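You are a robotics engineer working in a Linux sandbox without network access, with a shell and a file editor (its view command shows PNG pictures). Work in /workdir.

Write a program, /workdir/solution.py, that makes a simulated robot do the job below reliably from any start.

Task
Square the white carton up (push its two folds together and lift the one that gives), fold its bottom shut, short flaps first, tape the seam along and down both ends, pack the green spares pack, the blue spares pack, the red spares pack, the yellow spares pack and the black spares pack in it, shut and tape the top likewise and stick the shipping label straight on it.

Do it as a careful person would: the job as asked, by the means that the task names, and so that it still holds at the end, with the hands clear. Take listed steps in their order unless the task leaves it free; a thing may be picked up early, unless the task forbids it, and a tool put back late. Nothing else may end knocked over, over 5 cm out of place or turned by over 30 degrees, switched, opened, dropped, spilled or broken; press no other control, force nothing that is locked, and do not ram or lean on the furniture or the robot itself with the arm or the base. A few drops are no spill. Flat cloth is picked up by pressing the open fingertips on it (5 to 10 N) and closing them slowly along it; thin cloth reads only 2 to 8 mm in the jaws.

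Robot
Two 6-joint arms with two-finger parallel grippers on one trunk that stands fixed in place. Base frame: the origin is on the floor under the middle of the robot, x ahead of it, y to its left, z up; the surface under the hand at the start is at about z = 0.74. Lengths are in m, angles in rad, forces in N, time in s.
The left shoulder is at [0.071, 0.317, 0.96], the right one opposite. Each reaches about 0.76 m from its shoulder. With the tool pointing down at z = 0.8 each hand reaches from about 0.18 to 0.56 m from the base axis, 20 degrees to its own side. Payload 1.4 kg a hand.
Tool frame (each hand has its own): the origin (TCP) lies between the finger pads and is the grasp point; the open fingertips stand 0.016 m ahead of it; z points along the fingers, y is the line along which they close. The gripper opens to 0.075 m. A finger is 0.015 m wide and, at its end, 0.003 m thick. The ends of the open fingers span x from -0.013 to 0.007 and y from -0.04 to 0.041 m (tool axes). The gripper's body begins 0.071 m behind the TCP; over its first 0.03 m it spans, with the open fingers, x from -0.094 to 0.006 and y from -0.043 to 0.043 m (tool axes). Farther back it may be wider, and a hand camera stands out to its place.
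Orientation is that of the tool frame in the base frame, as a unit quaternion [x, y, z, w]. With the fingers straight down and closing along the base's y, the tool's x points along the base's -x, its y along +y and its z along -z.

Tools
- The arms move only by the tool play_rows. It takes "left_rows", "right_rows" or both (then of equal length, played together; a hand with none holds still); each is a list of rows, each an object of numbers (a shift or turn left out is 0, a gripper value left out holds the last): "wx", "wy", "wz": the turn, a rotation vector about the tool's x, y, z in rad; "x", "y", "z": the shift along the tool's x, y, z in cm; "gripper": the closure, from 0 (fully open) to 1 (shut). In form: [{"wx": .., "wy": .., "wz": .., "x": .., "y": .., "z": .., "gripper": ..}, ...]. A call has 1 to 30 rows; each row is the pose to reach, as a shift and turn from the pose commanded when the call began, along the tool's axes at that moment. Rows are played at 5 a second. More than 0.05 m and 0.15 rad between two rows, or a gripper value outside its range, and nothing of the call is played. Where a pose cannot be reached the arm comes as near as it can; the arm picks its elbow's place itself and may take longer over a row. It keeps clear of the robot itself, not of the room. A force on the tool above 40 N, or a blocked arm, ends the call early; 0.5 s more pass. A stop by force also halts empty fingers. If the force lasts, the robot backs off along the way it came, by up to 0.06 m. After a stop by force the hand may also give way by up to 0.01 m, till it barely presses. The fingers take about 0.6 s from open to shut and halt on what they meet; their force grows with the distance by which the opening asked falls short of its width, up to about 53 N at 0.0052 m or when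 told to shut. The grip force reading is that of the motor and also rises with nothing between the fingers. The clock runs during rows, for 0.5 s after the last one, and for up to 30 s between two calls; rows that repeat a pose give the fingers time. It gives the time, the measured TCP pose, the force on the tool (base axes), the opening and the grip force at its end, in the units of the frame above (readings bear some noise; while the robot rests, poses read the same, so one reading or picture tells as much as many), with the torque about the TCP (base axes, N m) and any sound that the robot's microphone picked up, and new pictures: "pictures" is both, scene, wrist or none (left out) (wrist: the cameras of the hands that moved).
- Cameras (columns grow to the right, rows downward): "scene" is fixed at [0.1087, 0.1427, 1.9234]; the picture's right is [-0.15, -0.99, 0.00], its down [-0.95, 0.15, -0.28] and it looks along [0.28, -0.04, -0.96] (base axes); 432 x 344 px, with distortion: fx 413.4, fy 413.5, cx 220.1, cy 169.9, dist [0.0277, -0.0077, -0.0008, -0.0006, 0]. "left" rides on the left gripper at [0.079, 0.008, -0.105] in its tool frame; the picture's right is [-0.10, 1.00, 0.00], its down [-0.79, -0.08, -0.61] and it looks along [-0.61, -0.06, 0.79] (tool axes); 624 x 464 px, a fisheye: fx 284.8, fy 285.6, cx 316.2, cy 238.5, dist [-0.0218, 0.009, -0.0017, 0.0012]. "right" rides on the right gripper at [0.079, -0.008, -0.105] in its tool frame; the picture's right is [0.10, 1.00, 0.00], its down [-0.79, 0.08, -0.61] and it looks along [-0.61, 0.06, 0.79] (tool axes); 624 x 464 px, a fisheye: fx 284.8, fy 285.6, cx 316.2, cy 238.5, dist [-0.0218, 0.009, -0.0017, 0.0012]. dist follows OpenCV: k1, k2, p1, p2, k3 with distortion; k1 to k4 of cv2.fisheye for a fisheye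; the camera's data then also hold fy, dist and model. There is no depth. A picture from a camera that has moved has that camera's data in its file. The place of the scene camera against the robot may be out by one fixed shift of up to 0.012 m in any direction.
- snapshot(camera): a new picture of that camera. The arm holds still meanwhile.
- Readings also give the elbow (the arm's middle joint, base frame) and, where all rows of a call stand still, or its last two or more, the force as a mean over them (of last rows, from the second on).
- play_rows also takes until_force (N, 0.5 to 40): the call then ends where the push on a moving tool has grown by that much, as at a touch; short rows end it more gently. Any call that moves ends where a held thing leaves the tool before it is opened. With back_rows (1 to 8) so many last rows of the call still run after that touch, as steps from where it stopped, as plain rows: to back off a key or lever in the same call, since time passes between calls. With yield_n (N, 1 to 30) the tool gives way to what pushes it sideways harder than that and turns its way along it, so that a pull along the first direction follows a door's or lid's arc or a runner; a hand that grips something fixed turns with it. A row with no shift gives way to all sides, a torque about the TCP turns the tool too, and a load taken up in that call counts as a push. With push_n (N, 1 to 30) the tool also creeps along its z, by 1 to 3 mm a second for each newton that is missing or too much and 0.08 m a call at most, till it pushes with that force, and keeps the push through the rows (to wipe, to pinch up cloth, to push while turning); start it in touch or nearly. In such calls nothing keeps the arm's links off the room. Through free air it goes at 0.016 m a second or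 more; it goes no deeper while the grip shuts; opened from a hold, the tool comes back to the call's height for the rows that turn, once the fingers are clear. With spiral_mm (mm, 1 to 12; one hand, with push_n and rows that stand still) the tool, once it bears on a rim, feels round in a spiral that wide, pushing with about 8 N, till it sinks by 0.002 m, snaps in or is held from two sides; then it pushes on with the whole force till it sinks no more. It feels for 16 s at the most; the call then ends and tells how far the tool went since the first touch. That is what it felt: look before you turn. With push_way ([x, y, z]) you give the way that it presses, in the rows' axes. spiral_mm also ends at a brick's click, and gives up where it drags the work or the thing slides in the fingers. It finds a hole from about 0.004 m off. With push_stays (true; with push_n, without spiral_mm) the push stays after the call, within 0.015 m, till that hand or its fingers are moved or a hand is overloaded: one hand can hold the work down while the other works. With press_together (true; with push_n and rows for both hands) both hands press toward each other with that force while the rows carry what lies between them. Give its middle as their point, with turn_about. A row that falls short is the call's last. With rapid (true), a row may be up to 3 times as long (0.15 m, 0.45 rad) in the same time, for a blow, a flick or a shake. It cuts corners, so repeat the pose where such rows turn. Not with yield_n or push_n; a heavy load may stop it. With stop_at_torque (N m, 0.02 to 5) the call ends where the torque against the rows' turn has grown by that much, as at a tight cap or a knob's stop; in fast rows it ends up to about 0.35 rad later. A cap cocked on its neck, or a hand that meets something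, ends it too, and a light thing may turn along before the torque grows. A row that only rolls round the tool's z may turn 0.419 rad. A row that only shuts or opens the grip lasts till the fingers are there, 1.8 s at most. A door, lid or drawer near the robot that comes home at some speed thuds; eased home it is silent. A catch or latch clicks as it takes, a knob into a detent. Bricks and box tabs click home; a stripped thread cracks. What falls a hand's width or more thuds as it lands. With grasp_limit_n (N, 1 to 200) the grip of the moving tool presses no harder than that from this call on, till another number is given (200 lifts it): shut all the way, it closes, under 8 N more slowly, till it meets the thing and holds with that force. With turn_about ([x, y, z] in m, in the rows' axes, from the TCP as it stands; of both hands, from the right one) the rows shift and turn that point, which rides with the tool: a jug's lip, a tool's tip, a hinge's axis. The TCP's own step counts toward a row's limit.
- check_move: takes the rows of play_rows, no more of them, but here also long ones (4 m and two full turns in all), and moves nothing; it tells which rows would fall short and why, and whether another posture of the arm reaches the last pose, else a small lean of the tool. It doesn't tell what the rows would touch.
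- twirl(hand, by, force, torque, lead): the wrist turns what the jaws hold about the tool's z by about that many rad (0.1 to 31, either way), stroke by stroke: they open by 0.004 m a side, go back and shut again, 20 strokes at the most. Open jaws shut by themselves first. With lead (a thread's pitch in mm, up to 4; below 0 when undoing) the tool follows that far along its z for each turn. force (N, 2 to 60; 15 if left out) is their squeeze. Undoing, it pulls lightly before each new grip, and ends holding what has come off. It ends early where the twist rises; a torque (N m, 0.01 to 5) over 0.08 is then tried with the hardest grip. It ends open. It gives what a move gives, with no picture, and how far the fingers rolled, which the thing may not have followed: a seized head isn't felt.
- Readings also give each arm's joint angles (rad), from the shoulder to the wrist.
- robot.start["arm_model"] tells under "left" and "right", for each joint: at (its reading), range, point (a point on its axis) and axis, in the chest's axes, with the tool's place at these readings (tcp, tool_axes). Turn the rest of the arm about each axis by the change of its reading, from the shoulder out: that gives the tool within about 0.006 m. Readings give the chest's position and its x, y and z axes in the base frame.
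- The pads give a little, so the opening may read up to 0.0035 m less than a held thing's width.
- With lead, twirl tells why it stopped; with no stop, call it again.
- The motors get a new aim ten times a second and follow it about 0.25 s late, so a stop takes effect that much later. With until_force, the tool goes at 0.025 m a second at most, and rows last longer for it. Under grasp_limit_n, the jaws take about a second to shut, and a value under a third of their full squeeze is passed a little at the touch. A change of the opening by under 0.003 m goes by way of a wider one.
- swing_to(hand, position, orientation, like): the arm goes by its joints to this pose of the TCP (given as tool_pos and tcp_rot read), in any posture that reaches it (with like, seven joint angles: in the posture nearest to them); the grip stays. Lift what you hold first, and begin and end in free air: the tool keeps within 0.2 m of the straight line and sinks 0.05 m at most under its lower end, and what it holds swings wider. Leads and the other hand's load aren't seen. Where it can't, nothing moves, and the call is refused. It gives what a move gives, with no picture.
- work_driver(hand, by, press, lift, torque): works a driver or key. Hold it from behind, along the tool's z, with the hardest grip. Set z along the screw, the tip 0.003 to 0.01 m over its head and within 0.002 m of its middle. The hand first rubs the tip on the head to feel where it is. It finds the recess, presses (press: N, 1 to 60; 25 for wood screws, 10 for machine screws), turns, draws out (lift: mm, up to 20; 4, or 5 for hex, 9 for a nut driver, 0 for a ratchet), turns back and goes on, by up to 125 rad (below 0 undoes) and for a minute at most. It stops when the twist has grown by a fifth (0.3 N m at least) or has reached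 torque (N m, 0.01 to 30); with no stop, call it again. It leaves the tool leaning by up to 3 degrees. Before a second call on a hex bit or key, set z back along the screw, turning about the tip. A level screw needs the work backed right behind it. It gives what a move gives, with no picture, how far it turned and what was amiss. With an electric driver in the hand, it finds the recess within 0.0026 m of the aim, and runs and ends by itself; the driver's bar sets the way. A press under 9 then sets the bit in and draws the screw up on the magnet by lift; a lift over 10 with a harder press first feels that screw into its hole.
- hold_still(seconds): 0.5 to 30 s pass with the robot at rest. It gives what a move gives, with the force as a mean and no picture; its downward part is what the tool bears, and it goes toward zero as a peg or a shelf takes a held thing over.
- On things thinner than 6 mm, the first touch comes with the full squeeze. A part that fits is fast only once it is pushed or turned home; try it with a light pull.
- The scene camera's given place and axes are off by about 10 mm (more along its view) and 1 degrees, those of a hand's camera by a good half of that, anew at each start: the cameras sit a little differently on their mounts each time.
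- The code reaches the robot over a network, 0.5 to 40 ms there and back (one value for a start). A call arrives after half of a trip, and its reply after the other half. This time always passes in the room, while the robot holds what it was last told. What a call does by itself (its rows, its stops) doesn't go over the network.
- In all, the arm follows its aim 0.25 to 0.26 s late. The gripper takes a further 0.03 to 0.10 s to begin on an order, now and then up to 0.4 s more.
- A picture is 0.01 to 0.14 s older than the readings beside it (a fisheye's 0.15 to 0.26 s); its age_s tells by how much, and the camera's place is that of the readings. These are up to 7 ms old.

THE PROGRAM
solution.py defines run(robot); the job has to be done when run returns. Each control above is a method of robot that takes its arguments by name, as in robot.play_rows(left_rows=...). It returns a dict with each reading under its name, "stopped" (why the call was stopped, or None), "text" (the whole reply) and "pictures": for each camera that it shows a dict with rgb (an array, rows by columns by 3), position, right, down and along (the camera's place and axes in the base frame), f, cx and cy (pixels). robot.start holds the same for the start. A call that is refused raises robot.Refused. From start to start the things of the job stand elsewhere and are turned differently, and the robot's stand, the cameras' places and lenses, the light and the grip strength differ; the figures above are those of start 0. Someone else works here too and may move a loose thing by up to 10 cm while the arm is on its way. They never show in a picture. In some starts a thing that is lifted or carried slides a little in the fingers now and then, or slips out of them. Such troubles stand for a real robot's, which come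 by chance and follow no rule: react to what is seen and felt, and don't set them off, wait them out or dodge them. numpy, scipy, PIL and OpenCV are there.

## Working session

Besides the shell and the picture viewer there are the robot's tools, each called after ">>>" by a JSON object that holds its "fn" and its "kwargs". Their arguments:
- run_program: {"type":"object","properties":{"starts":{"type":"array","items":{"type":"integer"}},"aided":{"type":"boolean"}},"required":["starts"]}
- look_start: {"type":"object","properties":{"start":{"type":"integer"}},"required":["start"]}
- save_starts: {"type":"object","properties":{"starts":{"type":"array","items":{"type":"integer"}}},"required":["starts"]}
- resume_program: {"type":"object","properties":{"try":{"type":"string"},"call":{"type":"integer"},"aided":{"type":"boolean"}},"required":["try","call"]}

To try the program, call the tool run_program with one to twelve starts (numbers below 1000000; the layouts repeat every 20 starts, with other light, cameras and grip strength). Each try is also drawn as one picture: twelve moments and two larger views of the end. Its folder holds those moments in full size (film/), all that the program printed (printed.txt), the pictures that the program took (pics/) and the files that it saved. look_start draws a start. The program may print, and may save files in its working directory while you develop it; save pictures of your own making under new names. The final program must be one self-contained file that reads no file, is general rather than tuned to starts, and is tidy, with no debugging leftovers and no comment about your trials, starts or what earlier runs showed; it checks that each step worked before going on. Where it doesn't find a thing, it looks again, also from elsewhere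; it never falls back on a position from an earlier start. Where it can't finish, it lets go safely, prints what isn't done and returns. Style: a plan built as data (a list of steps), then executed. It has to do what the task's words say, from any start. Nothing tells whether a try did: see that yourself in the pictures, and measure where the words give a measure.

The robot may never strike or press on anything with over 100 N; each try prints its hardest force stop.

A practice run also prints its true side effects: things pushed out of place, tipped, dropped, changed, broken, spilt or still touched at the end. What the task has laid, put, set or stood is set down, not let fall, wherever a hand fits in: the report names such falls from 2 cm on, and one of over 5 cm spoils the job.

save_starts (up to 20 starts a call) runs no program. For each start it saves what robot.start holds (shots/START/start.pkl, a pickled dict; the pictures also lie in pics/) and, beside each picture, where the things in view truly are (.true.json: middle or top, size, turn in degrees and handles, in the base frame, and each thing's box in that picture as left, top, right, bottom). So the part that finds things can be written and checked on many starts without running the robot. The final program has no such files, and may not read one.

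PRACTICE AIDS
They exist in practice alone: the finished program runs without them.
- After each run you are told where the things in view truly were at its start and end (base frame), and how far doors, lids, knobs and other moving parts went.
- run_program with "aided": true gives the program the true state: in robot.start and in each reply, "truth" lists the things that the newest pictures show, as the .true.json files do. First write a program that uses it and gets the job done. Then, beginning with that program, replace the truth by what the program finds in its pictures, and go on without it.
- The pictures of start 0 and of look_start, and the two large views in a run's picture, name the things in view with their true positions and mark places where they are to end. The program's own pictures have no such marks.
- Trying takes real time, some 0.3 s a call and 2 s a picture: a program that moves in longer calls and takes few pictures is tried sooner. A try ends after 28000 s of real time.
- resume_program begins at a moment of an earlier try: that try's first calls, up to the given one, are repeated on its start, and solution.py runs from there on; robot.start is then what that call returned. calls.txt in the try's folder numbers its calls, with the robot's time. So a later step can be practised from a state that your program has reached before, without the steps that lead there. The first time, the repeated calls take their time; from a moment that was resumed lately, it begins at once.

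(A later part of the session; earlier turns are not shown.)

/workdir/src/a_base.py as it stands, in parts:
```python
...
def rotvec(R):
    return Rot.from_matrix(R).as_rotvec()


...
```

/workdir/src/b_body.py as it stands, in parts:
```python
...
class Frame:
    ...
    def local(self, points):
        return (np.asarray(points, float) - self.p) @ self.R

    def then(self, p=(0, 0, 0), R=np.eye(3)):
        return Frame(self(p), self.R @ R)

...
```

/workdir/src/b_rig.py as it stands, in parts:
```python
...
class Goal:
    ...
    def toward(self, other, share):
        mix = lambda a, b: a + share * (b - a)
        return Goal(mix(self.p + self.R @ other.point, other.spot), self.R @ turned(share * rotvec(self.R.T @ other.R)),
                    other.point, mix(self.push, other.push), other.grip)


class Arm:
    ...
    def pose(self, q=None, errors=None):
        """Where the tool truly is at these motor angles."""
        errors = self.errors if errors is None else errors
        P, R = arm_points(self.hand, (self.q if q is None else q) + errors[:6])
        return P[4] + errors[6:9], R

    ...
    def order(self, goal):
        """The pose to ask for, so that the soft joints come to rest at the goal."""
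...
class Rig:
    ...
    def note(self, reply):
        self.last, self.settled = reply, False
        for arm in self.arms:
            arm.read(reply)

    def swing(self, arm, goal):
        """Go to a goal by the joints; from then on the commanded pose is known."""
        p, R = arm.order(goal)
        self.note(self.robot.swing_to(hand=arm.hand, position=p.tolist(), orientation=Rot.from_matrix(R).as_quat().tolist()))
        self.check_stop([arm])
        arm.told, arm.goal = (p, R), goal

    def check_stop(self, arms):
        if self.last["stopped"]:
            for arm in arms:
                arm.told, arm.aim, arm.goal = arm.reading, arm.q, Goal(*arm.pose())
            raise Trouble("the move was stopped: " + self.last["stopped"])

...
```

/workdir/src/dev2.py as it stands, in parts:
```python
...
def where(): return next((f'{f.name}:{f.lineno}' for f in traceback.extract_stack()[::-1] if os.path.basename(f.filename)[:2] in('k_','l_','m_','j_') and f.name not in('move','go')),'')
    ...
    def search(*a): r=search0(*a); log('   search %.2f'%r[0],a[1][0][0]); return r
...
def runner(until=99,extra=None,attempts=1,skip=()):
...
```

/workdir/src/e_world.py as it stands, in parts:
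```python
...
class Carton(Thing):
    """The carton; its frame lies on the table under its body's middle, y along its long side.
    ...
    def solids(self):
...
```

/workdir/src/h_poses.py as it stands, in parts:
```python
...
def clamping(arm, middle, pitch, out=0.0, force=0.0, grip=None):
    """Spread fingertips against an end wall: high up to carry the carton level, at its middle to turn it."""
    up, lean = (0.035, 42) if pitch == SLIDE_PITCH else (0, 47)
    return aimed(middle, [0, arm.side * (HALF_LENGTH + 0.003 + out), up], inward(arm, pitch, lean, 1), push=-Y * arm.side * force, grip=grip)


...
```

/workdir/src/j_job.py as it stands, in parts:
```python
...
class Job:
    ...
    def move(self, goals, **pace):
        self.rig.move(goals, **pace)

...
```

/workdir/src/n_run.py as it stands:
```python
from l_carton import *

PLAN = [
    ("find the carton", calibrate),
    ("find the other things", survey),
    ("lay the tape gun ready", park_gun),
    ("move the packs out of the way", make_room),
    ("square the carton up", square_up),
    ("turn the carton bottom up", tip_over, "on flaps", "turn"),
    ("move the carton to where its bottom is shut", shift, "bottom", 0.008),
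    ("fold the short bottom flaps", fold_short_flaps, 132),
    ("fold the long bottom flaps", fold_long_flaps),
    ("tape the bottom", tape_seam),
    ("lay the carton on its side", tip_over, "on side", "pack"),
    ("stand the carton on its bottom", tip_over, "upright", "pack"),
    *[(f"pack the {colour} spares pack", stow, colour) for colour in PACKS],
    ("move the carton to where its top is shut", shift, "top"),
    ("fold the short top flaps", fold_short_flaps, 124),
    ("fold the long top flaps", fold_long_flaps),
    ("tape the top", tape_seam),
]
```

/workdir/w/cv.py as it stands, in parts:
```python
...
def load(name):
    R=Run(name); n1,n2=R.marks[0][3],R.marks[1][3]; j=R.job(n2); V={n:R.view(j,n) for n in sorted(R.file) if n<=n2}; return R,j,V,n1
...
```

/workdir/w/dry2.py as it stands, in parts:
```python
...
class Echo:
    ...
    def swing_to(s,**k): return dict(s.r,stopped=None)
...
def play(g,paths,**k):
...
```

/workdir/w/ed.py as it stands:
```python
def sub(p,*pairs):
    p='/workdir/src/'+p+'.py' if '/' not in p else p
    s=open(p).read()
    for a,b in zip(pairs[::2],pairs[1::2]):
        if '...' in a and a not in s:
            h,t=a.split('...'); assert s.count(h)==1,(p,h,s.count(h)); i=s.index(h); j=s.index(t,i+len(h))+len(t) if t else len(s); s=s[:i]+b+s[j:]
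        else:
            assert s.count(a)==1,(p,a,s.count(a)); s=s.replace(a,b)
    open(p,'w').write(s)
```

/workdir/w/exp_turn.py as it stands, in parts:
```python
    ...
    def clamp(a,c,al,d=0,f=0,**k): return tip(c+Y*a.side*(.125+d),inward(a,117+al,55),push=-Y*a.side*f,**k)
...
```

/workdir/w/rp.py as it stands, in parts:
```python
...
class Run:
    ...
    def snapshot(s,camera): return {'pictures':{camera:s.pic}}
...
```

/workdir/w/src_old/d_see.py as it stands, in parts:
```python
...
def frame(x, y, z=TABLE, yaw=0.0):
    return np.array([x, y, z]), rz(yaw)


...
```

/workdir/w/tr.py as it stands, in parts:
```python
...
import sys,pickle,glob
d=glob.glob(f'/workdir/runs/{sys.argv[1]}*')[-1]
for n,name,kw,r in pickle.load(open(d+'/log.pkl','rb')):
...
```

>>> {"fn": "resume_program", "kwargs": {"try": "058_start33", "call": 102, "aided": true}}

```text
start 33: the program ran to its end; ended at 214 s after 33 calls; force stops 0; side effects: ship carton right is still touched; ship carton back is still touched; ship carton left is still touched; picture: runs/068_start33/film.png
truly, at the start (base frame, m): white carton middle [0.348, 0.044, 0.742], turned -70.0 degrees; spares pack middle [0.398, 0.254, 0.76], turned 84.0 degrees; white carton inside top [0.306, 0.029, 0.828], turned -70.0 degrees; spares pack middle [0.274, 0.279, 0.756], turned -115.0 degrees; spares pack middle [0.511, 0.389, 0.753], turned 78.0 degrees; spares pack middle [0.374, 0.421, 0.755], turned 114.0 degrees; spares pack middle [0.534, 0.289, 0.752], turned 71.0 degrees; shipping label middle [0.424, -0.53, 0.815], turned -91.0 degrees; white carton front bottom flap middle [0.259, 0.012, 0.742], turned to 0.0 degrees (shut 90.0, open 0.0); white carton left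 bottom flap middle [0.251, 0.047, 0.749], turned to 0.0 degrees (shut 90.0, open 0.0); white carton back bottom flap middle [0.317, -0.148, 0.752], turned to 0.0 degrees (shut 90.0, open 0.0); white carton left wall middle [0.336, 0.077, 0.749], turned to 2.0 degrees (shut 90.0, open 0.0); white carton back wall middle [0.405, -0.116, 0.752], turned to 178.0 degrees (shut 90.0, open 0.0); white carton front top flap middle [0.436, 0.076, 0.742], turned to 0.0 degrees (shut 90.0, open 0.0); white carton left top flap middle [0.42, 0.108, 0.749], turned to 0.0 degrees (shut 90.0, open 0.0); white carton back top flap middle [0.494, -0.084, 0.752], turned to 0.0 degrees (shut 90.0, open 0.0)
truly, at the end (base frame, m): white carton middle [0.41, 0.003, 0.745], turned -88.0 degrees; spares pack middle [0.302, 0.397, 0.76], turned 121.0 degrees; white carton inside top [0.366, 0.0, 0.832], turned -88.0 degrees; spares pack middle [0.274, 0.279, 0.756], turned -115.0 degrees; spares pack middle [0.528, 0.396, 0.753], turned 91.0 degrees; spares pack middle [0.374, 0.421, 0.755], turned 114.0 degrees; spares pack middle [0.534, 0.289, 0.752], turned 71.0 degrees; shipping label middle [0.424, -0.53, 0.815], turned -91.0 degrees; white carton left wall middle [0.408, 0.112, 0.834], turned to 82.5 degrees (shut 90.0, open 0.0); white carton right wall middle [0.414, -0.132, 0.829], turned to 82.5 degrees (shut 90.0, open 0.0); white carton left bottom flap middle [0.318, 0.11, 0.835], turned to 0.0 degrees (shut 90.0, open 0.0); white carton left top flap middle [0.498, 0.114, 0.833], turned to 0.0 degrees (shut 90.0, open 0.0); white carton back wall middle [0.412, -0.022, 0.917], turned to 97.5 degrees (shut 90.0, open 0.0); white carton right top flap middle [0.504, -0.129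, 0.828], turned to -0.0 degrees (shut 90.0, open 0.0); white carton right bottom flap middle [0.324, -0.134, 0.83], turned to -0.0 degrees (shut 90.0, open 0.0); white carton back top flap middle [0.506, -0.02, 0.916], turned to 0.0 degrees (shut 90.0, open 0.0)
truly, parts that move: white carton front bottom flap turns from 90 (shut) to 0 (open) degrees: 0 at the start, 0 to 0.1 on the way, 0.1 at the end; white carton left bottom flap turns from 90 (shut) to 0 (open) degrees: 0 at the start, 0 to 0 on the way, 0 at the end; white carton back bottom flap turns from 90 (shut) to 0 (open) degrees: 0 at the start, 0 to 0 on the way, 0 at the end; white carton left wall turns from 90 (shut) to 0 (open) degrees: 2 at the start, 2 to 82.8 on the way, 82.5 at the end; white carton back wall turns from 90 (shut) to 0 (open) degrees: 178 at the start, 97.2 to 178 on the way, 97.5 at the end; white carton front top flap turns from 90 (shut) to 0 (open) degrees: 0 at the start, 0 to 0 on the way, 0 at the end; white carton left top flap turns from 90 (shut) to 0 (open) degrees: 0 at the start, 0 to 0 on the way, 0 at the end; white carton back top flap turns from 90 (shut) to 0 (open) degrees: 0 at the start, 0 to 0 on the way, 0 at the end

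 ['square_up:66', 'squeeze:26', 'move:23', 'move:146', 'play:17', 'play:171', 'check_stop:122'] Trouble('the move was stopped: stopped in row 16 (right hand): the held thing left the tool; the commanded pose is now the measured one')
t 214.4 real 47
```

```bash
cd /workdir; grep -v "misfit\|fit \[" runs/068_start33/trace.txt | cut -c1-160 | tail -7;  python - <<'EOF'
import pickle
L=pickle.load(open('/workdir/runs/068_start33/log.pkl','rb'))
for e in L[-2:]:
    print({k:v for k,v in e[3].items() if k not in('truth','text')})
print(L[-1][3]['text'][:600])
EOF
```

```text
#123 t=195 find_tube:7 L e[-1  1  1] F[ 0 -1 -1] w0.0 m0.56 R e[ 0  0 -1] F[ 1 -1  1] w0.0 m0.33  
#127 t=201 square_up:60 L e[-3  0  1] F[0 0 2] w0.0 m0.78 R e[1 2 1] F[-5  2  2] w44.5 m0.24  
#131 t=204 back_up:15 L e[-4  3 -1] F[ 1  3 11] w0.0 m0.76 R e[ 0  0 -1] F[ 4 -2 -2] w44.5 m0.44  
#132 t=205 back_up:19 L e[-3  2  0] F[ 0  1 -3] w0.0 m0.76  
#133 t=206 square_up:62 R e[ 0  1 -1] F[ 3 -2 -1] w20.5 m0.44  
#134 t=211 squeeze:26 L e[ 3  2 -3] F[-3  5  0] w0.0 m0.77 R e[-2  4  1] F[ 0 -4  1] w23.2 m0.45  
#135 t=214 squeeze:26 L e[0 0 0] F[ 4  1 -4] w0.0 m0.82 R e[0 0 0] F[-5 -1  0] w20.5 m0.56  stopped in row 16 (right hand): the held thing left the tool; the co
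{'stopped': None, 'clock': 210.8, 'left_tool_pos': [0.3125, 0.1609, 0.7543], 'left_tcp_rot': [0.01, 0.946, -0.324, 0.007], 'left_contact_force': [-2.6, 5.0, -0.4], 'left_torque': [0.11, 0.0, 0.04], 'left_gripper_width': 0.0, 'left_finger_force': 34.6, 'left_joint angles': [0.127, 0.586, 0.0, 2.281, 0.168, 0.918, 0.143], 'left_elbow': [0.2249, 0.279, 1.1799], 'right_tool_pos': [0.4123, -0.1434, 0.9106], 'right_tcp_rot': [-0.089, 0.907, 0.412, -0.02], 'right_contact_force': [0.1, -4.3, 1.0], 'right_torque': [0.0, -0.14, 0.13], 'right_gripper_width': 0.0232, 'right_finger_force': 14.0, 'right_joint angles': [0.098, 0.648, 0.0, 1.466, 1.086, 0.723, -0.124], 'right_elbow': [0.2382, -0.282, 1.1709], "left joints allow a turn about the tool's z of": [2.269, -1.92], "right joints allow a turn about the tool's z of": [2.269, -1.92], 'chest position': [0.0001, 0.0002, 0.9599], 'chest axes': [[1.0, 0.0, 0.0], [0.0, 1.0, 0.0], [0.0, 0.0, 1.0]]}
{'stopped': 'stopped in row 16 (right hand): the held thing left the tool; the commanded pose is now the measured one', 'clock': 214.4, 'left_tool_pos': [0.4058, 0.1322, 0.7542], 'left_tcp_rot': [0.0, 0.936, -0.352, -0.002], 'left_contact_force': [3.6, 1.4, -4.3], 'left_torque': [-0.06, 0.02, 0.02], 'left_gripper_width': 0.0, 'left_finger_force': 35.2, 'left_joint angles': [0.148, 0.829, 0.0, 1.81, 0.379, 0.86, 0.195], 'left_elbow': [0.272, 0.268, 1.1379], 'right_tool_pos': [0.4186, -0.1489, 0.9251], 'right_tcp_rot': [-0.022, 0.909, 0.416, 0.004], 'right_contact_force': [-4.7, -1.1, -0.5], 'right_torque': [0.03, 0.03, -0.05], 'right_gripper_width': 0.0205, 'right_finger_force': 0.3, 'right_joint angles': [0.066, 0.56, 0.0, 1.55, 0.972, 0.716, 0.045], 'right_elbow': [0.2201, -0.2891, 1.184], "left joints allow a turn about the tool's z of": [2.269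, -1.92], "right joints allow a turn about the tool's z of": [2.094, -2.094], 'chest position': [0.0001, 0.0002, 0.9599], 'chest axes': [[1.0, 0.0, 0.0], [0.0, 1.0, 0.0], [0.0, 0.0, 1.0]], 'stopped in row 16 (right hand)': 'the held thing left the tool; the commanded pose is now the measured one'}
clock: 214.4
left_tool_pos: [0.4058, 0.1322, 0.7542]
left_tcp_rot: [0.0, 0.936, -0.352, -0.002]
left_contact_force: [3.6, 1.4, -4.3]
left_torque: [-0.06, 0.02, 0.02]
left_gripper_width: 0.0
left_finger_force: 35.2
left_joint angles: [0.148, 0.829, 0.0, 1.81, 0.379, 0.86, 0.195]
left_elbow: [0.272, 0.268, 1.1379]
right_tool_pos: [0.4186, -0.1489, 0.9251]
right_tcp_rot: [-0.022, 0.909, 0.416, 0.004]
right_contact_force: [-4.7, -1.1, -0.5]
right_torque: [0.03, 0.03, -0.05]
right_gripper_width: 0.0205
right_finger_force: 0.3
right_joint angles: [0.066, 0.56, 0.0, 1.55, 0.972, 0.716, 0.045]
right_e
```

```bash
cd /workdir/w; cat > /tmp/e.py <<'EOF'
import sys; sys.path.insert(0,'/workdir/w')
from ed import sub
sub('a_base','from itertools import chain, product','import re\nfrom copy import copy\nfrom itertools import chain, product')
sub('g_eyes','from copy import copy\n','')
sub('b_rig','''    def swing(self, arm, goal):...arm.told, arm.goal = (p, R), goal
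''','''    def swing(self, arm, p, R):
        """Ask for a pose outright; from then on the commanded pose, which rows start from, is known."""
        self.note(self.robot.swing_to(hand=arm.hand, position=p.tolist(), orientation=Rot.from_matrix(R).as_quat().tolist()))
        self.check_stop([arm])
        arm.told = p, R
''','self.swing(arm, arm.goal.but(UP * 0.003))','self.swing(arm, *arm.order(arm.goal.but(UP * 0.003)))',
'''            self.check_stop(paths)
''','''            slip = re.search(r"row (\\d+) \\((\\w+) hand\\): the held thing left", self.last["stopped"] or "")
            if slip and not getattr(self, slip[2]).load:
                count = max(int(slip[1]), 1)
                for arm, goal in steps[count - 1].items():
                    self.swing(arm, goal.p, goal.R)
            self.check_stop(paths)
''','''    def play(self, paths, **options):
''','''    def play(self, paths, **options):
        """Play goals as rows. Card that merely slides out from between the fingers does not end the move."""
''')
EOF
python /tmp/e.py; python dry2.py 0 | cut -c1-600
```

```text
0:s(0.44,0.00,0) t(0.42,0.00,0) b(0.43,-0.08,0) p(0.44,0.08,0) t(0.49,-0.10,0) 4s DONE sim 726 calls 284 cpu 11
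   tape_seam:180  arms 0.005
```

>>> {"fn": "resume_program", "kwargs": {"try": "058_start33", "call": 102, "aided": true}}

```text
start 33: the program ran to its end; ended at 281 s after 68 calls; force stops 0; side effects: none; picture: runs/069_start33/film.png
truly, at the start (base frame, m): white carton middle [0.348, 0.044, 0.742], turned -70.0 degrees; spares pack middle [0.398, 0.254, 0.76], turned 84.0 degrees; white carton inside top [0.306, 0.029, 0.828], turned -70.0 degrees; spares pack middle [0.274, 0.279, 0.756], turned -115.0 degrees; spares pack middle [0.511, 0.389, 0.753], turned 78.0 degrees; spares pack middle [0.374, 0.421, 0.755], turned 114.0 degrees; spares pack middle [0.534, 0.289, 0.752], turned 71.0 degrees; shipping label middle [0.424, -0.53, 0.815], turned -91.0 degrees; white carton front bottom flap middle [0.259, 0.012, 0.742], turned to 0.0 degrees (shut 90.0, open 0.0); white carton left bottom flap middle [0.251, 0.047, 0.749], turned to 0.0 degrees (shut 90.0, open 0.0); white carton back bottom flap middle [0.317, -0.148, 0.752], turned to 0.0 degrees (shut 90.0, open 0.0); white carton left wall middle [0.336, 0.077, 0.749], turned to 2.0 degrees (shut 90.0, open 0.0); white carton back wall middle [0.405, -0.116, 0.752], turned to 178.0 degrees (shut 90.0, open 0.0); white carton front top flap middle [0.436, 0.076, 0.742], turned to 0.0 degrees (shut 90.0, open 0.0); white carton left top flap middle [0.42, 0.108, 0.749], turned to 0.0 degrees (shut 90.0, open 0.0); white carton back top flap middle [0.494, -0.084, 0.752], turned to 0.0 degrees (shut 90.0, open 0.0)
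truly, at the end (base frame, m): white carton middle [0.355, 0.015, 0.876], turned -109.0 degrees; spares pack middle [0.302, 0.397, 0.76], turned 121.0 degrees; white carton inside top [0.437, -0.013, 0.921], turned -109.0 degrees; spares pack middle [0.274, 0.279, 0.756], turned -115.0 degrees; spares pack middle [0.528, 0.396, 0.753], turned 91.0 degrees; spares pack middle [0.374, 0.421, 0.755], turned 114.0 degrees; spares pack middle [0.534, 0.289, 0.752], turned 71.0 degrees; shipping label middle [0.424, -0.53, 0.815], turned -91.0 degrees; white carton right bottom flap middle [0.403, -0.113, 0.966], turned to -0.0 degrees (shut 90.0, open 0.0); white carton front bottom flap middle [0.355, 0.015, 0.97], turned to 0.3 degrees (shut 90.0, open 0.0); white carton right wall middle [0.403, -0.113, 0.876], turned to 100.5 degrees (shut 90.0, open 0.0); white carton left bottom flap middle [0.48, 0.118, 0.966], turned to 0.0 degrees (shut 90.0, open 0.0); white carton right top flap middle [0.403, -0.113, 0.787], turned to -0.0 degrees (shut 90.0, open 0.0); white carton front top flap middle [0.356, 0.014, 0.783], turned to 1.3 degrees (shut 90.0, open 0.0); white carton back bottom flap middle [0.527, -0.01, 0.97], turned to 0.0 degrees (shut 90.0, open 0.0); white carton left wall middle [0.48, 0.118, 0.876], turned to 100.5 degrees (shut 90.0, open 0.0)
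truly, parts that move: white carton front bottom flap turns from 90 (shut) to 0 (open) degrees: 0 at the start, 0 to 0.3 on the way, 0.3 at the end; white carton left bottom flap turns from 90 (shut) to 0 (open) degrees: 0 at the start, 0 to 0 on the way, 0 at the end; white carton back bottom flap turns from 90 (shut) to 0 (open) degrees: 0 at the start, 0 to 0 on the way, 0 at the end; white carton left wall turns from 90 (shut) to 0 (open) degrees: 2 at the start, 2 to 112.7 on the way, 100.5 at the end; white carton back wall turns from 90 (shut) to 0 (open) degrees: 178 at the start, 45.1 to 178 on the way, 79.5 at the end; white carton front top flap turns from 90 (shut) to 0 (open) degrees: 0 at the start, 0 to 1.3 on the way, 1.3 at the end; white carton left top flap turns from 90 (shut) to 0 (open) degrees: 0 at the start, 0 to 0 on the way, 0 at the end; white carton back top flap turns from 90 (shut) to 0 (open) degrees: 0 at the start, 0 to 0 on the way, 0 at the end
4#150 
 ['tip_over:101', 'unclamp:88', 'find_carton:132'] Trouble('the carton is not to be seen as it should be (on flaps)')
t 281.3 real 94
```

```bash
cd /workdir; cat > w/tw.py <<'EOF'
"""trace with truth of walls: tw.py run from to [names]"""
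import sys,pickle,glob,re
d=sorted(glob.glob(f'/workdir/runs/{sys.argv[1]}*'))[-1]
L=pickle.load(open(d+'/log.pkl','rb')); tr={}
for l in open(d+'/trace.txt'):
    m=re.match(r'#(\d+) t=(.*)',l)
    if m: tr[int(m[1])]=re.sub(r'\[ +','[',re.sub(' +',' ',m[2]))[:150]
only=sys.argv[4] if len(sys.argv)>4 else ''
last={}
for n,nm,kw,r in L:
    if int(sys.argv[2])<=n<=int(sys.argv[3]):
        T={t['name'].replace('white carton ',''):t for t in r.get('truth',[])}
        now={''.join(w[0] for w in k.split()):'%.0f'%abs(t['now']) for k,t in sorted(T.items()) if 'now' in t and only in k}
        if 'inside' in T: now['in']='%s %.0f'%(T['inside']['top'],T['inside']['yaw']+90)
        ch={k:v for k,v in now.items() if last.get(k)!=v}; last.update(now)
        if n in tr or ch: print(n,tr.get(n,nm),'|',*[f'{k}={v}' for k,v in ch.items()])
EOF
python w/tw.py 069 134 170 wall; grep "#150 misfit" runs/069_start33/trace.txt | tail -7
```

```text
134 211 squeeze:26 L e[4 3 -4] F[-4 3 0] w0.0 m0.77 R e[-1 4 1] F[5 -4 3] w23.6 m0.43  | bw=113 lw=67 rw=67 in=[0.31, 0.023, 0.831] 18
135 play_rows | bw=98 lw=82 rw=82 in=[0.364, 0.001, 0.833] 1
136 swing_to | bw=94 lw=86 rw=86 in=[0.372, -0.004, 0.833] -2
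137 swing_to | bw=92 lw=88 rw=88 in=[0.372, -0.005, 0.834] -2
138 218 squeeze:26 L e[0 0 -1] F[-2 1 0] w0.0 m0.74 R e[1 3 0] F[-3 -2 -2] w20.9 m0.64  | bw=79 lw=101 rw=101 in=[0.371, -0.005, 0.834] -1
139 219 square_up:67 R e[4 2 -3] F[-3 0 6] w20.9 m0.65  | bw=73 lw=107 rw=107 in=[0.373, -0.007, 0.834] 0
140 220 square_up:69 L e[3 0 0] F[2 0 -1] w0.0 m0.73  | bw=76 lw=104 rw=104 in=[0.373, -0.004, 0.828] 0
141 222 rest:31 L e[2 -3 -2] F[2 0 1] w0.0 m0.17  |
142 225 square_up:71 R e[5 2 -6] F[-3 -2 1] w20.5 m0.61  | bw=45 rw=135
143 hold_still | in=[0.372, -0.004, 0.828] 0
144 play_rows | bw=86 rw=94
145 245 square_up:73 R e[1 0 0] F[-5 2 -1] w20.5 m0.17  | lw=94
147 251 find_tube:7 L e[-2 -1 -2] F[0 -1 2] w0.0 m0.55 R e[-2 0 -1] F[2 -2 -1] w20.5 m0.47  |
151 256 clamp:80 L e[-3 0 -3] F[0 1 3] w59.7 m0.16 R e[-3 0 -3] F[-1 -1 3] w60.4 m0.20  |
155 259 clamp:82 L e[1 2 0] F[-2 13 2] w59.7 m0.07 R e[0 -2 -1] F[-2 -12 -2] w60.4 m0.09  | bw=90 lw=90 rw=90 in=[0.377, -0.003, 0.828] 0
156 263 tip_over:100 L e[4 -6 4] F[-3 1 2] w59.7 m0.31 R e[3 5 4] F[-4 -1 0] w60.4 m0.29  | bw=67 lw=113 rw=113 in=[0.432, -0.03, 0.933] -20
157 265 unclamp:87 L e[0 0 -1] F[3 1 -1] w59.7 m0.24 R e[1 0 0] F[-4 3 1] w60.4 m0.22  | bw=80 lw=100 rw=100 in=[0.437, -0.013, 0.921] -19
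158 267 unclamp:88 L e[1 -2 -2] F[1 1 -1] w59.7 m0.50 R e[0 2 -1] F[1 -2 0] w60.4 m0.47  |
162 269 unclamp:88 L e[-1 1 0] F[-3 -1 -1] w59.7 m0.31 R e[1 1 -1] F[-2 2 -1] w60.4 m0.28  |
167 280 unclamp:88 L e[-1 0 -1] F[0 -3 1] w59.7 m0.25 R e[0 0 -1] F[2 -1 -1] w60.4 m0.37  |
   fit [99.] 2   #150 misfit 0.018 tube 75 [ 0.415 -0.002] -0.2
   fit [100.] 2   #150 misfit 0.012 tube 80 [ 0.416 -0.002] -0.2
   fit [109.] 2   #150 misfit 0.006 tube 85 [ 0.418 -0.002] -0.1
   fit [163.] 2   #150 misfit 0.001 tube 90 [ 0.42  -0.002] -0.1
   fit [156.] 2   #150 misfit 0.001 tube 95 [ 0.421 -0.004] -0.9
   fit [112.] 2   #150 misfit 0.002 tube 100 [ 0.42  -0.005] -1.1
   fit [105.] 2   #150 misfit 0.005 tube 105 [ 0.418 -0.005] -1.0
```

```bash
cd /workdir; cat w/exp_turn.py | head -40; cat > solution.py <<'EOF'
import sys; sys.path.insert(0,'/workdir/src')
from dev2 import *
def extra(S,job):
    start, end = job.carton, Carton(job.layout.stations['turn'].frame, 'on flaps')
    corners = start.middle.local(start.frame(start.solids[0]))
    clamp(job, TURN_PITCH)
    for share in np.linspace(0, 1, 7):
        height = 0.015 - (corners @ ry(share * np.pi / 2)[2]).min()
        middle,pitch=(start.frame.toward(end.frame, share).then(UP * height), TURN_PITCH + 90 * share)
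        job.move({arm: clamping(arm, middle, pitch, 0, 7) for arm in job.arms}, speed=0.1, spin=0.45)
        S.snapshot(camera='scene'); T=S.T
        print(round(pitch),T['left wall']['now'],*[((np.array(T[a.hand+' wall']['centre'])-a.where())*1000).round() for a in job.arms],*[np.degrees(rotvec(a.goal.R.T@a.pose()[1])).round() for a in job.arms],*[job.rig.last[a.hand+'_contact_force'] for a in job.arms])
run=runner(5,extra)
EOF
```

```text
import sys; sys.path.insert(0,'/workdir/src')
from dev import *
def inward(a,psi,lam,cam=1):
    psi,lam=rad(psi),rad(lam); d=np.array([np.sin(psi),0,np.cos(psi)]); n=np.array([0,-a.side,0])
    return axes(d*np.cos(lam)+n*np.sin(lam),cam*(n*np.cos(lam)-d*np.sin(lam)))
@session
def run(S,g):
    L,R=g.arms; Y=np.array([0,1.,0])
    g.snap('scene'); c=np.array(S.T['right wall']['centre'])+Y*.122; print(c)
    def rep(t): print(S.n,t,S.ang('bottom'),'F',g.last['left_contact_force'],g.last['right_contact_force'],'e',*[((a.where(a.goal.point)-a.goal.spot)*1000).round(0) for a in g.arms])
    def clamp(a,c,al,d=0,f=0,**k): return tip(c+Y*a.side*(.125+d),inward(a,117+al,55),push=-Y*a.side*f,**k)
    g.move({a:clamp(a,c+UP*.08,0,.06,grip=.2) for a in g.arms},by_joints=True)
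    g.move({a:[clamp(a,c,0,.03)] for a in g.arms})
    g.move({a:[clamp(a,c,0),clamp(a,c,0,0,7)] for a in g.arms},speed=.04); g.snap('scene'); rep('clamp')
    at=lambda al,h:np.array([.44,0,.74+h+.089*np.cos(rad(al))+.1355*np.sin(rad(al))])
    g.move({a:[clamp(a,at(al,.015),al,0,7) for al in range(0,91,15)] for a in g.arms},speed=.1,spin=.45); g.snap('scene'); rep('turned'); S.show('right wall','left wall','back wall','white carton')
    g.move({a:[clamp(a,at(90,0),90,0,7),clamp(a,at(90,0),90,.03)] for a in g.arms},speed=.04); g.snap('scene'); rep('set'); S.show('right wall','left wall','back wall','white carton','inside')
    c=at(90,0)
    def flap(a,al,f=0,d=0,**k):
        u=-Y*a.side*np.sin(rad(al))+UP*np.cos(rad(al)); n=Y*a.side*np.cos(rad(al))+UP*np.sin(rad(al))
        return tip(c+Y*a.side*.122+UP*.047+u*.06+n*(.004+d),inward(a,np.interp(al,[0,70],[150,175]),np.interp(al,[0,120],[52,32]),-1),push=-n*f,**k)
    g.move({a:clamp(a,c+UP*.07,60,.12,grip=1) for a in g.arms})
    g.move({a:flap(a,0,d=.1) for a in g.arms},by_joints=True); g.move({a:flap(a,0,d=.015) for a in g.arms}); g.snap('scene','left','right'); rep('ready')
    for al in [15,30,45,60,75,90,105,120,132]:
        g.move({a:flap(a,al,2) for a in g.arms},speed=.05); rep(al)
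    g.snap('scene','left'); S.hold_still(seconds=15)
    for al in [115,100,85,70,55,40]:
        g.move({a:flap(a,al) for a in g.arms},speed=.04); rep(al)
    g.snap('scene','left')
```

>>> {"fn": "resume_program", "kwargs": {"try": "069_start33", "call": 150, "aided": true}}

```text
start 33: the program ran to its end; ended at 266 s after 19 calls; force stops 0; side effects: ship carton right is still touched; ship carton left is still touched; picture: runs/070_start33/film.png
truly, at the start (base frame, m): white carton middle [0.348, 0.044, 0.742], turned -70.0 degrees; spares pack middle [0.398, 0.254, 0.76], turned 84.0 degrees; white carton inside top [0.306, 0.029, 0.828], turned -70.0 degrees; spares pack middle [0.274, 0.279, 0.756], turned -115.0 degrees; spares pack middle [0.511, 0.389, 0.753], turned 78.0 degrees; spares pack middle [0.374, 0.421, 0.755], turned 114.0 degrees; spares pack middle [0.534, 0.289, 0.752], turned 71.0 degrees; shipping label middle [0.424, -0.53, 0.815], turned -91.0 degrees; white carton front bottom flap middle [0.259, 0.012, 0.742], turned to 0.0 degrees (shut 90.0, open 0.0); white carton left bottom flap middle [0.251, 0.047, 0.749], turned to 0.0 degrees (shut 90.0, open 0.0); white carton back bottom flap middle [0.317, -0.148, 0.752], turned to 0.0 degrees (shut 90.0, open 0.0); white carton left wall middle [0.336, 0.077, 0.749], turned to 2.0 degrees (shut 90.0, open 0.0); white carton back wall middle [0.405, -0.116, 0.752], turned to 178.0 degrees (shut 90.0, open 0.0); white carton front top flap middle [0.436, 0.076, 0.742], turned to 0.0 degrees (shut 90.0, open 0.0); white carton left top flap middle [0.42, 0.108, 0.749], turned to 0.0 degrees (shut 90.0, open 0.0); white carton back top flap middle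 [0.494, -0.084, 0.752], turned to 0.0 degrees (shut 90.0, open 0.0)
truly, at the end (base frame, m): white carton middle [0.355, -0.005, 0.881], turned -110.0 degrees; spares pack middle [0.302, 0.397, 0.76], turned 121.0 degrees; white carton inside top [0.436, -0.033, 0.927], turned -110.0 degrees; spares pack middle [0.274, 0.279, 0.756], turned -115.0 degrees; spares pack middle [0.528, 0.396, 0.753], turned 91.0 degrees; spares pack middle [0.374, 0.421, 0.755], turned 114.0 degrees; spares pack middle [0.534, 0.289, 0.752], turned 71.0 degrees; shipping label middle [0.424, -0.53, 0.815], turned -91.0 degrees; white carton right wall middle [0.401, -0.116, 0.886], turned to 112.7 degrees (shut 90.0, open 0.0); white carton left wall middle [0.483, 0.113, 0.876], turned to 112.7 degrees (shut 90.0, open 0.0); white carton right bottom flap middle [0.4, -0.112, 0.976], turned to -0.0 degrees (shut 90.0, open 0.0); white carton left bottom flap middle [0.483, 0.117, 0.966], turned to 0.0 degrees (shut 90.0, open 0.0); white carton right top flap middle [0.401, -0.12, 0.796], turned to -0.0 degrees (shut 90.0, open 0.0); white carton left top flap middle [0.483, 0.109, 0.786], turned to 0.0 degrees (shut 90.0, open 0.0); white carton front bottom flap middle [0.355, -0.001, 0.975], turned to 0.3 degrees (shut 90.0, open 0.0); white carton back wall middle [0.528, 0.002, 0.881], turned to 67.3 degrees (shut 90.0, open 0.0)
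truly, parts that move: white carton front bottom flap turns from 90 (shut) to 0 (open) degrees: 0 at the start, 0 to 0.3 on the way, 0.3 at the end; white carton left bottom flap turns from 90 (shut) to 0 (open) degrees: 0 at the start, 0 to 0 on the way, 0 at the end; white carton back bottom flap turns from 90 (shut) to 0 (open) degrees: 0 at the start, 0 to 0 on the way, 0 at the end; white carton left wall turns from 90 (shut) to 0 (open) degrees: 2 at the start, 2 to 134.9 on the way, 112.7 at the end; white carton back wall turns from 90 (shut) to 0 (open) degrees: 178 at the start, 45.1 to 178 on the way, 67.3 at the end; white carton front top flap turns from 90 (shut) to 0 (open) degrees: 0 at the start, 0 to 0.4 on the way, 0.4 at the end; white carton left top flap turns from 90 (shut) to 0 (open) degrees: 0 at the start, 0 to 0 on the way, 0 at the end; white carton back top flap turns from 90 (shut) to 0 (open) degrees: 0 at the start, 0 to 0 on the way, 0 at the end
113 89.6 [ 0. -5. -1.] [ 3.  5. -0.] [ 0. -1.  0.] [-1. -1. -0.] [0.5, 11.0, -3.6] [0.2, -10.7, -3.4]
128 89.7 [-1. -5. -2.] [ 3.  6. -2.] [ 1. -1.  1.] [-1. -1. -1.] [0.1, 8.9, -5.2] [0.2, -9.6, -4.3]
143 89.8 [-2. -5. -1.] [ 2.  6. -3.] [ 0. -1.  0.] [-0. -1. -1.] [0.5, 8.3, -3.2] [0.2, -8.1, -3.5]
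158 94.9 [-3. -5.  0.] [-10.   5. -14.] [ 1. -2.  1.] [-1. -1. -1.] [-3.3, 7.5, -0.3] [-3.2, -9.5, 1.0]
173 95.4 [-3. -5. -0.] [-13.   6. -12.] [ 1. -2.  1.] [-1. -1. -1.] [-3.5, 8.5, -0.2] [-4.1, -7.7, 0.8]
188 110.5 [ 56.  -6. -21.] [-20.   5. -10.] [-0.  1.  0.] [ 0.  1. -0.] [-4.4, 2.0, -0.4] [-1.1, -4.4, 0.4]
203 112.7 [ 57.  -5. -23.] [-20.   5.  -8.] [1. 3. 1.] [-0.  1. -1.] [-1.6, 1.9, 1.4] [-0.7, -2.8, -0.7]
t 266.3 real 14
```

```bash
cd /workdir; cat > solution.py <<'EOF'
import sys; sys.path.insert(0,'/workdir/src')
from dev2 import *
def extra(S,job):
    start, end = job.carton, Carton(job.layout.stations['turn'].frame, 'on flaps')
    corners = start.middle.local(start.frame(start.solids[0]))
    clamp(job, TURN_PITCH)
    for share in (0,.17,.33,0,.33,0,.33,.38,.43,.48,.53,.58,.66,.7,.74,.78,.82):
        height = 0.015 - (corners @ ry(share * np.pi / 2)[2]).min()
        middle,pitch=(start.frame.toward(end.frame, share).then(UP * height), TURN_PITCH + 90 * share)
        job.move({arm: clamping(arm, middle, pitch, 0, 7) for arm in job.arms}, speed=0.1, spin=0.45)
        T=S.T
        print(job.rig.last['clock'],round(pitch),T['left wall']['now'],*[((np.array(T[a.hand+' wall']['centre'])-a.where())*1000).round() for a in job.arms],job.rig.last.get('heard',''))
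run=runner(5,extra)
EOF
```

```text
(no output)
```

>>> {"fn": "resume_program", "kwargs": {"try": "069_start33", "call": 150, "aided": true}}

```text
start 33: the program ran to its end; ended at 276 s after 22 calls; force stops 0; side effects: ship carton right is still touched; ship carton left is still touched; ship carton left bottom is still touched; picture: runs/071_start33/film.png
truly, at the start (base frame, m): white carton middle [0.348, 0.044, 0.742], turned -70.0 degrees; spares pack middle [0.398, 0.254, 0.76], turned 84.0 degrees; white carton inside top [0.306, 0.029, 0.828], turned -70.0 degrees; spares pack middle [0.274, 0.279, 0.756], turned -115.0 degrees; spares pack middle [0.511, 0.389, 0.753], turned 78.0 degrees; spares pack middle [0.374, 0.421, 0.755], turned 114.0 degrees; spares pack middle [0.534, 0.289, 0.752], turned 71.0 degrees; shipping label middle [0.424, -0.53, 0.815], turned -91.0 degrees; white carton front bottom flap middle [0.259, 0.012, 0.742], turned to 0.0 degrees (shut 90.0, open 0.0); white carton left bottom flap middle [0.251, 0.047, 0.749], turned to 0.0 degrees (shut 90.0, open 0.0); white carton back bottom flap middle [0.317, -0.148, 0.752], turned to 0.0 degrees (shut 90.0, open 0.0); white carton left wall middle [0.336, 0.077, 0.749], turned to 2.0 degrees (shut 90.0, open 0.0); white carton back wall middle [0.405, -0.116, 0.752], turned to 178.0 degrees (shut 90.0, open 0.0); white carton front top flap middle [0.436, 0.076, 0.742], turned to 0.0 degrees (shut 90.0, open 0.0); white carton left top flap middle [0.42, 0.108, 0.749], turned to 0.0 degrees (shut 90.0, open 0.0); white carton back top flap middle [0.494, -0.084, 0.752], turned to 0.0 degrees (shut 90.0, open 0.0)
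truly, at the end (base frame, m): white carton middle [0.395, -0.034, 0.832], turned -108.0 degrees; spares pack middle [0.302, 0.397, 0.76], turned 121.0 degrees; white carton inside top [0.416, -0.044, 0.926], turned -108.0 degrees; spares pack middle [0.274, 0.279, 0.756], turned -115.0 degrees; spares pack middle [0.528, 0.396, 0.753], turned 91.0 degrees; spares pack middle [0.374, 0.421, 0.755], turned 114.0 degrees; spares pack middle [0.534, 0.289, 0.752], turned 71.0 degrees; shipping label middle [0.424, -0.53, 0.815], turned -91.0 degrees; white carton left bottom flap middle [0.426, 0.125, 0.953], turned to 0.2 degrees (shut 90.0, open 0.0); white carton right wall middle [0.418, -0.126, 0.886], turned to 120.6 degrees (shut 90.0, open 0.0); white carton right bottom flap middle [0.352, -0.107, 0.945], turned to -0.0 degrees (shut 90.0, open 0.0); white carton left wall middle [0.491, 0.106, 0.894], turned to 120.6 degrees (shut 90.0, open 0.0); white carton right top flap middle [0.483, -0.144, 0.827], turned to 0.4 degrees (shut 90.0, open 0.0); white carton back bottom flap middle [0.445, 0.034, 1.01], turned to 0.0 degrees (shut 90.0, open 0.0); white carton back wall middle [0.514, 0.014, 0.948], turned to 59.4 degrees (shut 90.0, open 0.0); white carton front bottom flap middle [0.327, -0.014, 0.893], turned to 0.3 degrees (shut 90.0, open 0.0)
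truly, parts that move: white carton front bottom flap turns from 90 (shut) to 0 (open) degrees: 0 at the start, 0 to 0.3 on the way, 0.3 at the end; white carton left bottom flap turns from 90 (shut) to 0 (open) degrees: 0 at the start, 0 to 0.2 on the way, 0.2 at the end; white carton back bottom flap turns from 90 (shut) to 0 (open) degrees: 0 at the start, 0 to 0 on the way, 0 at the end; white carton left wall turns from 90 (shut) to 0 (open) degrees: 2 at the start, 2 to 120.6 on the way, 120.6 at the end; white carton back wall turns from 90 (shut) to 0 (open) degrees: 178 at the start, 59.4 to 178 on the way, 59.4 at the end; white carton front top flap turns from 90 (shut) to 0 (open) degrees: 0 at the start, 0 to 0 on the way, 0 at the end; white carton left top flap turns from 90 (shut) to 0 (open) degrees: 0 at the start, 0 to 0 on the way, 0 at the end; white carton back top flap turns from 90 (shut) to 0 (open) degrees: 0 at the start, 0 to 0 on the way, 0 at the end
258.2 113 89.5 [ 1. -5. -1.] [4. 5. 0.] 
259.5 128 89.6 [-1. -5. -1.] [ 2.  5. -0.] 
260.6 143 89.8 [-2. -6. -1.] [ 3.  6. -2.] 
262.4 113 90.2 [ 1. -5.  0.] [4. 5. 1.] 
264.2 143 97.5 [-1. -5. -1.] [ -7.   6. -23.] 
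266.2 113 113.7 [32. -7. 65.] [  5.   5. -15.] 
268.0 143 115.2 [ 73. -11.  29.] [ -5.   3. -23.] 
268.8 147 115.5 [ 77. -12.  19.] [ -5.   3. -24.] 
269.6 152 115.5 [ 78. -12.  13.] [ -5.   2. -25.] 
270.3 156 115.6 [ 77. -11.   8.] [ -6.   1. -28.] 
271.0 161 115.9 [ 75. -12.   1.] [ -6.  -0. -29.] 
271.9 165 115.9 [ 76. -12.  -2.] [ -7.  -0. -30.] 
272.8 172 116.9 [ 74. -11.  -9.] [ -6.  -2. -33.] 
273.5 176 117.4 [ 73. -12. -14.] [ -6.  -4. -35.] 
274.4 180 118.3 [ 72. -12. -16.] [ -6.  -5. -35.] 
275.1 183 119.2 [ 71. -13. -19.] [ -6.  -6. -35.] 
275.8 187 120.6 [ 70. -13. -22.] [ -4.  -9. -36.] 
t 275.8 real 19
```

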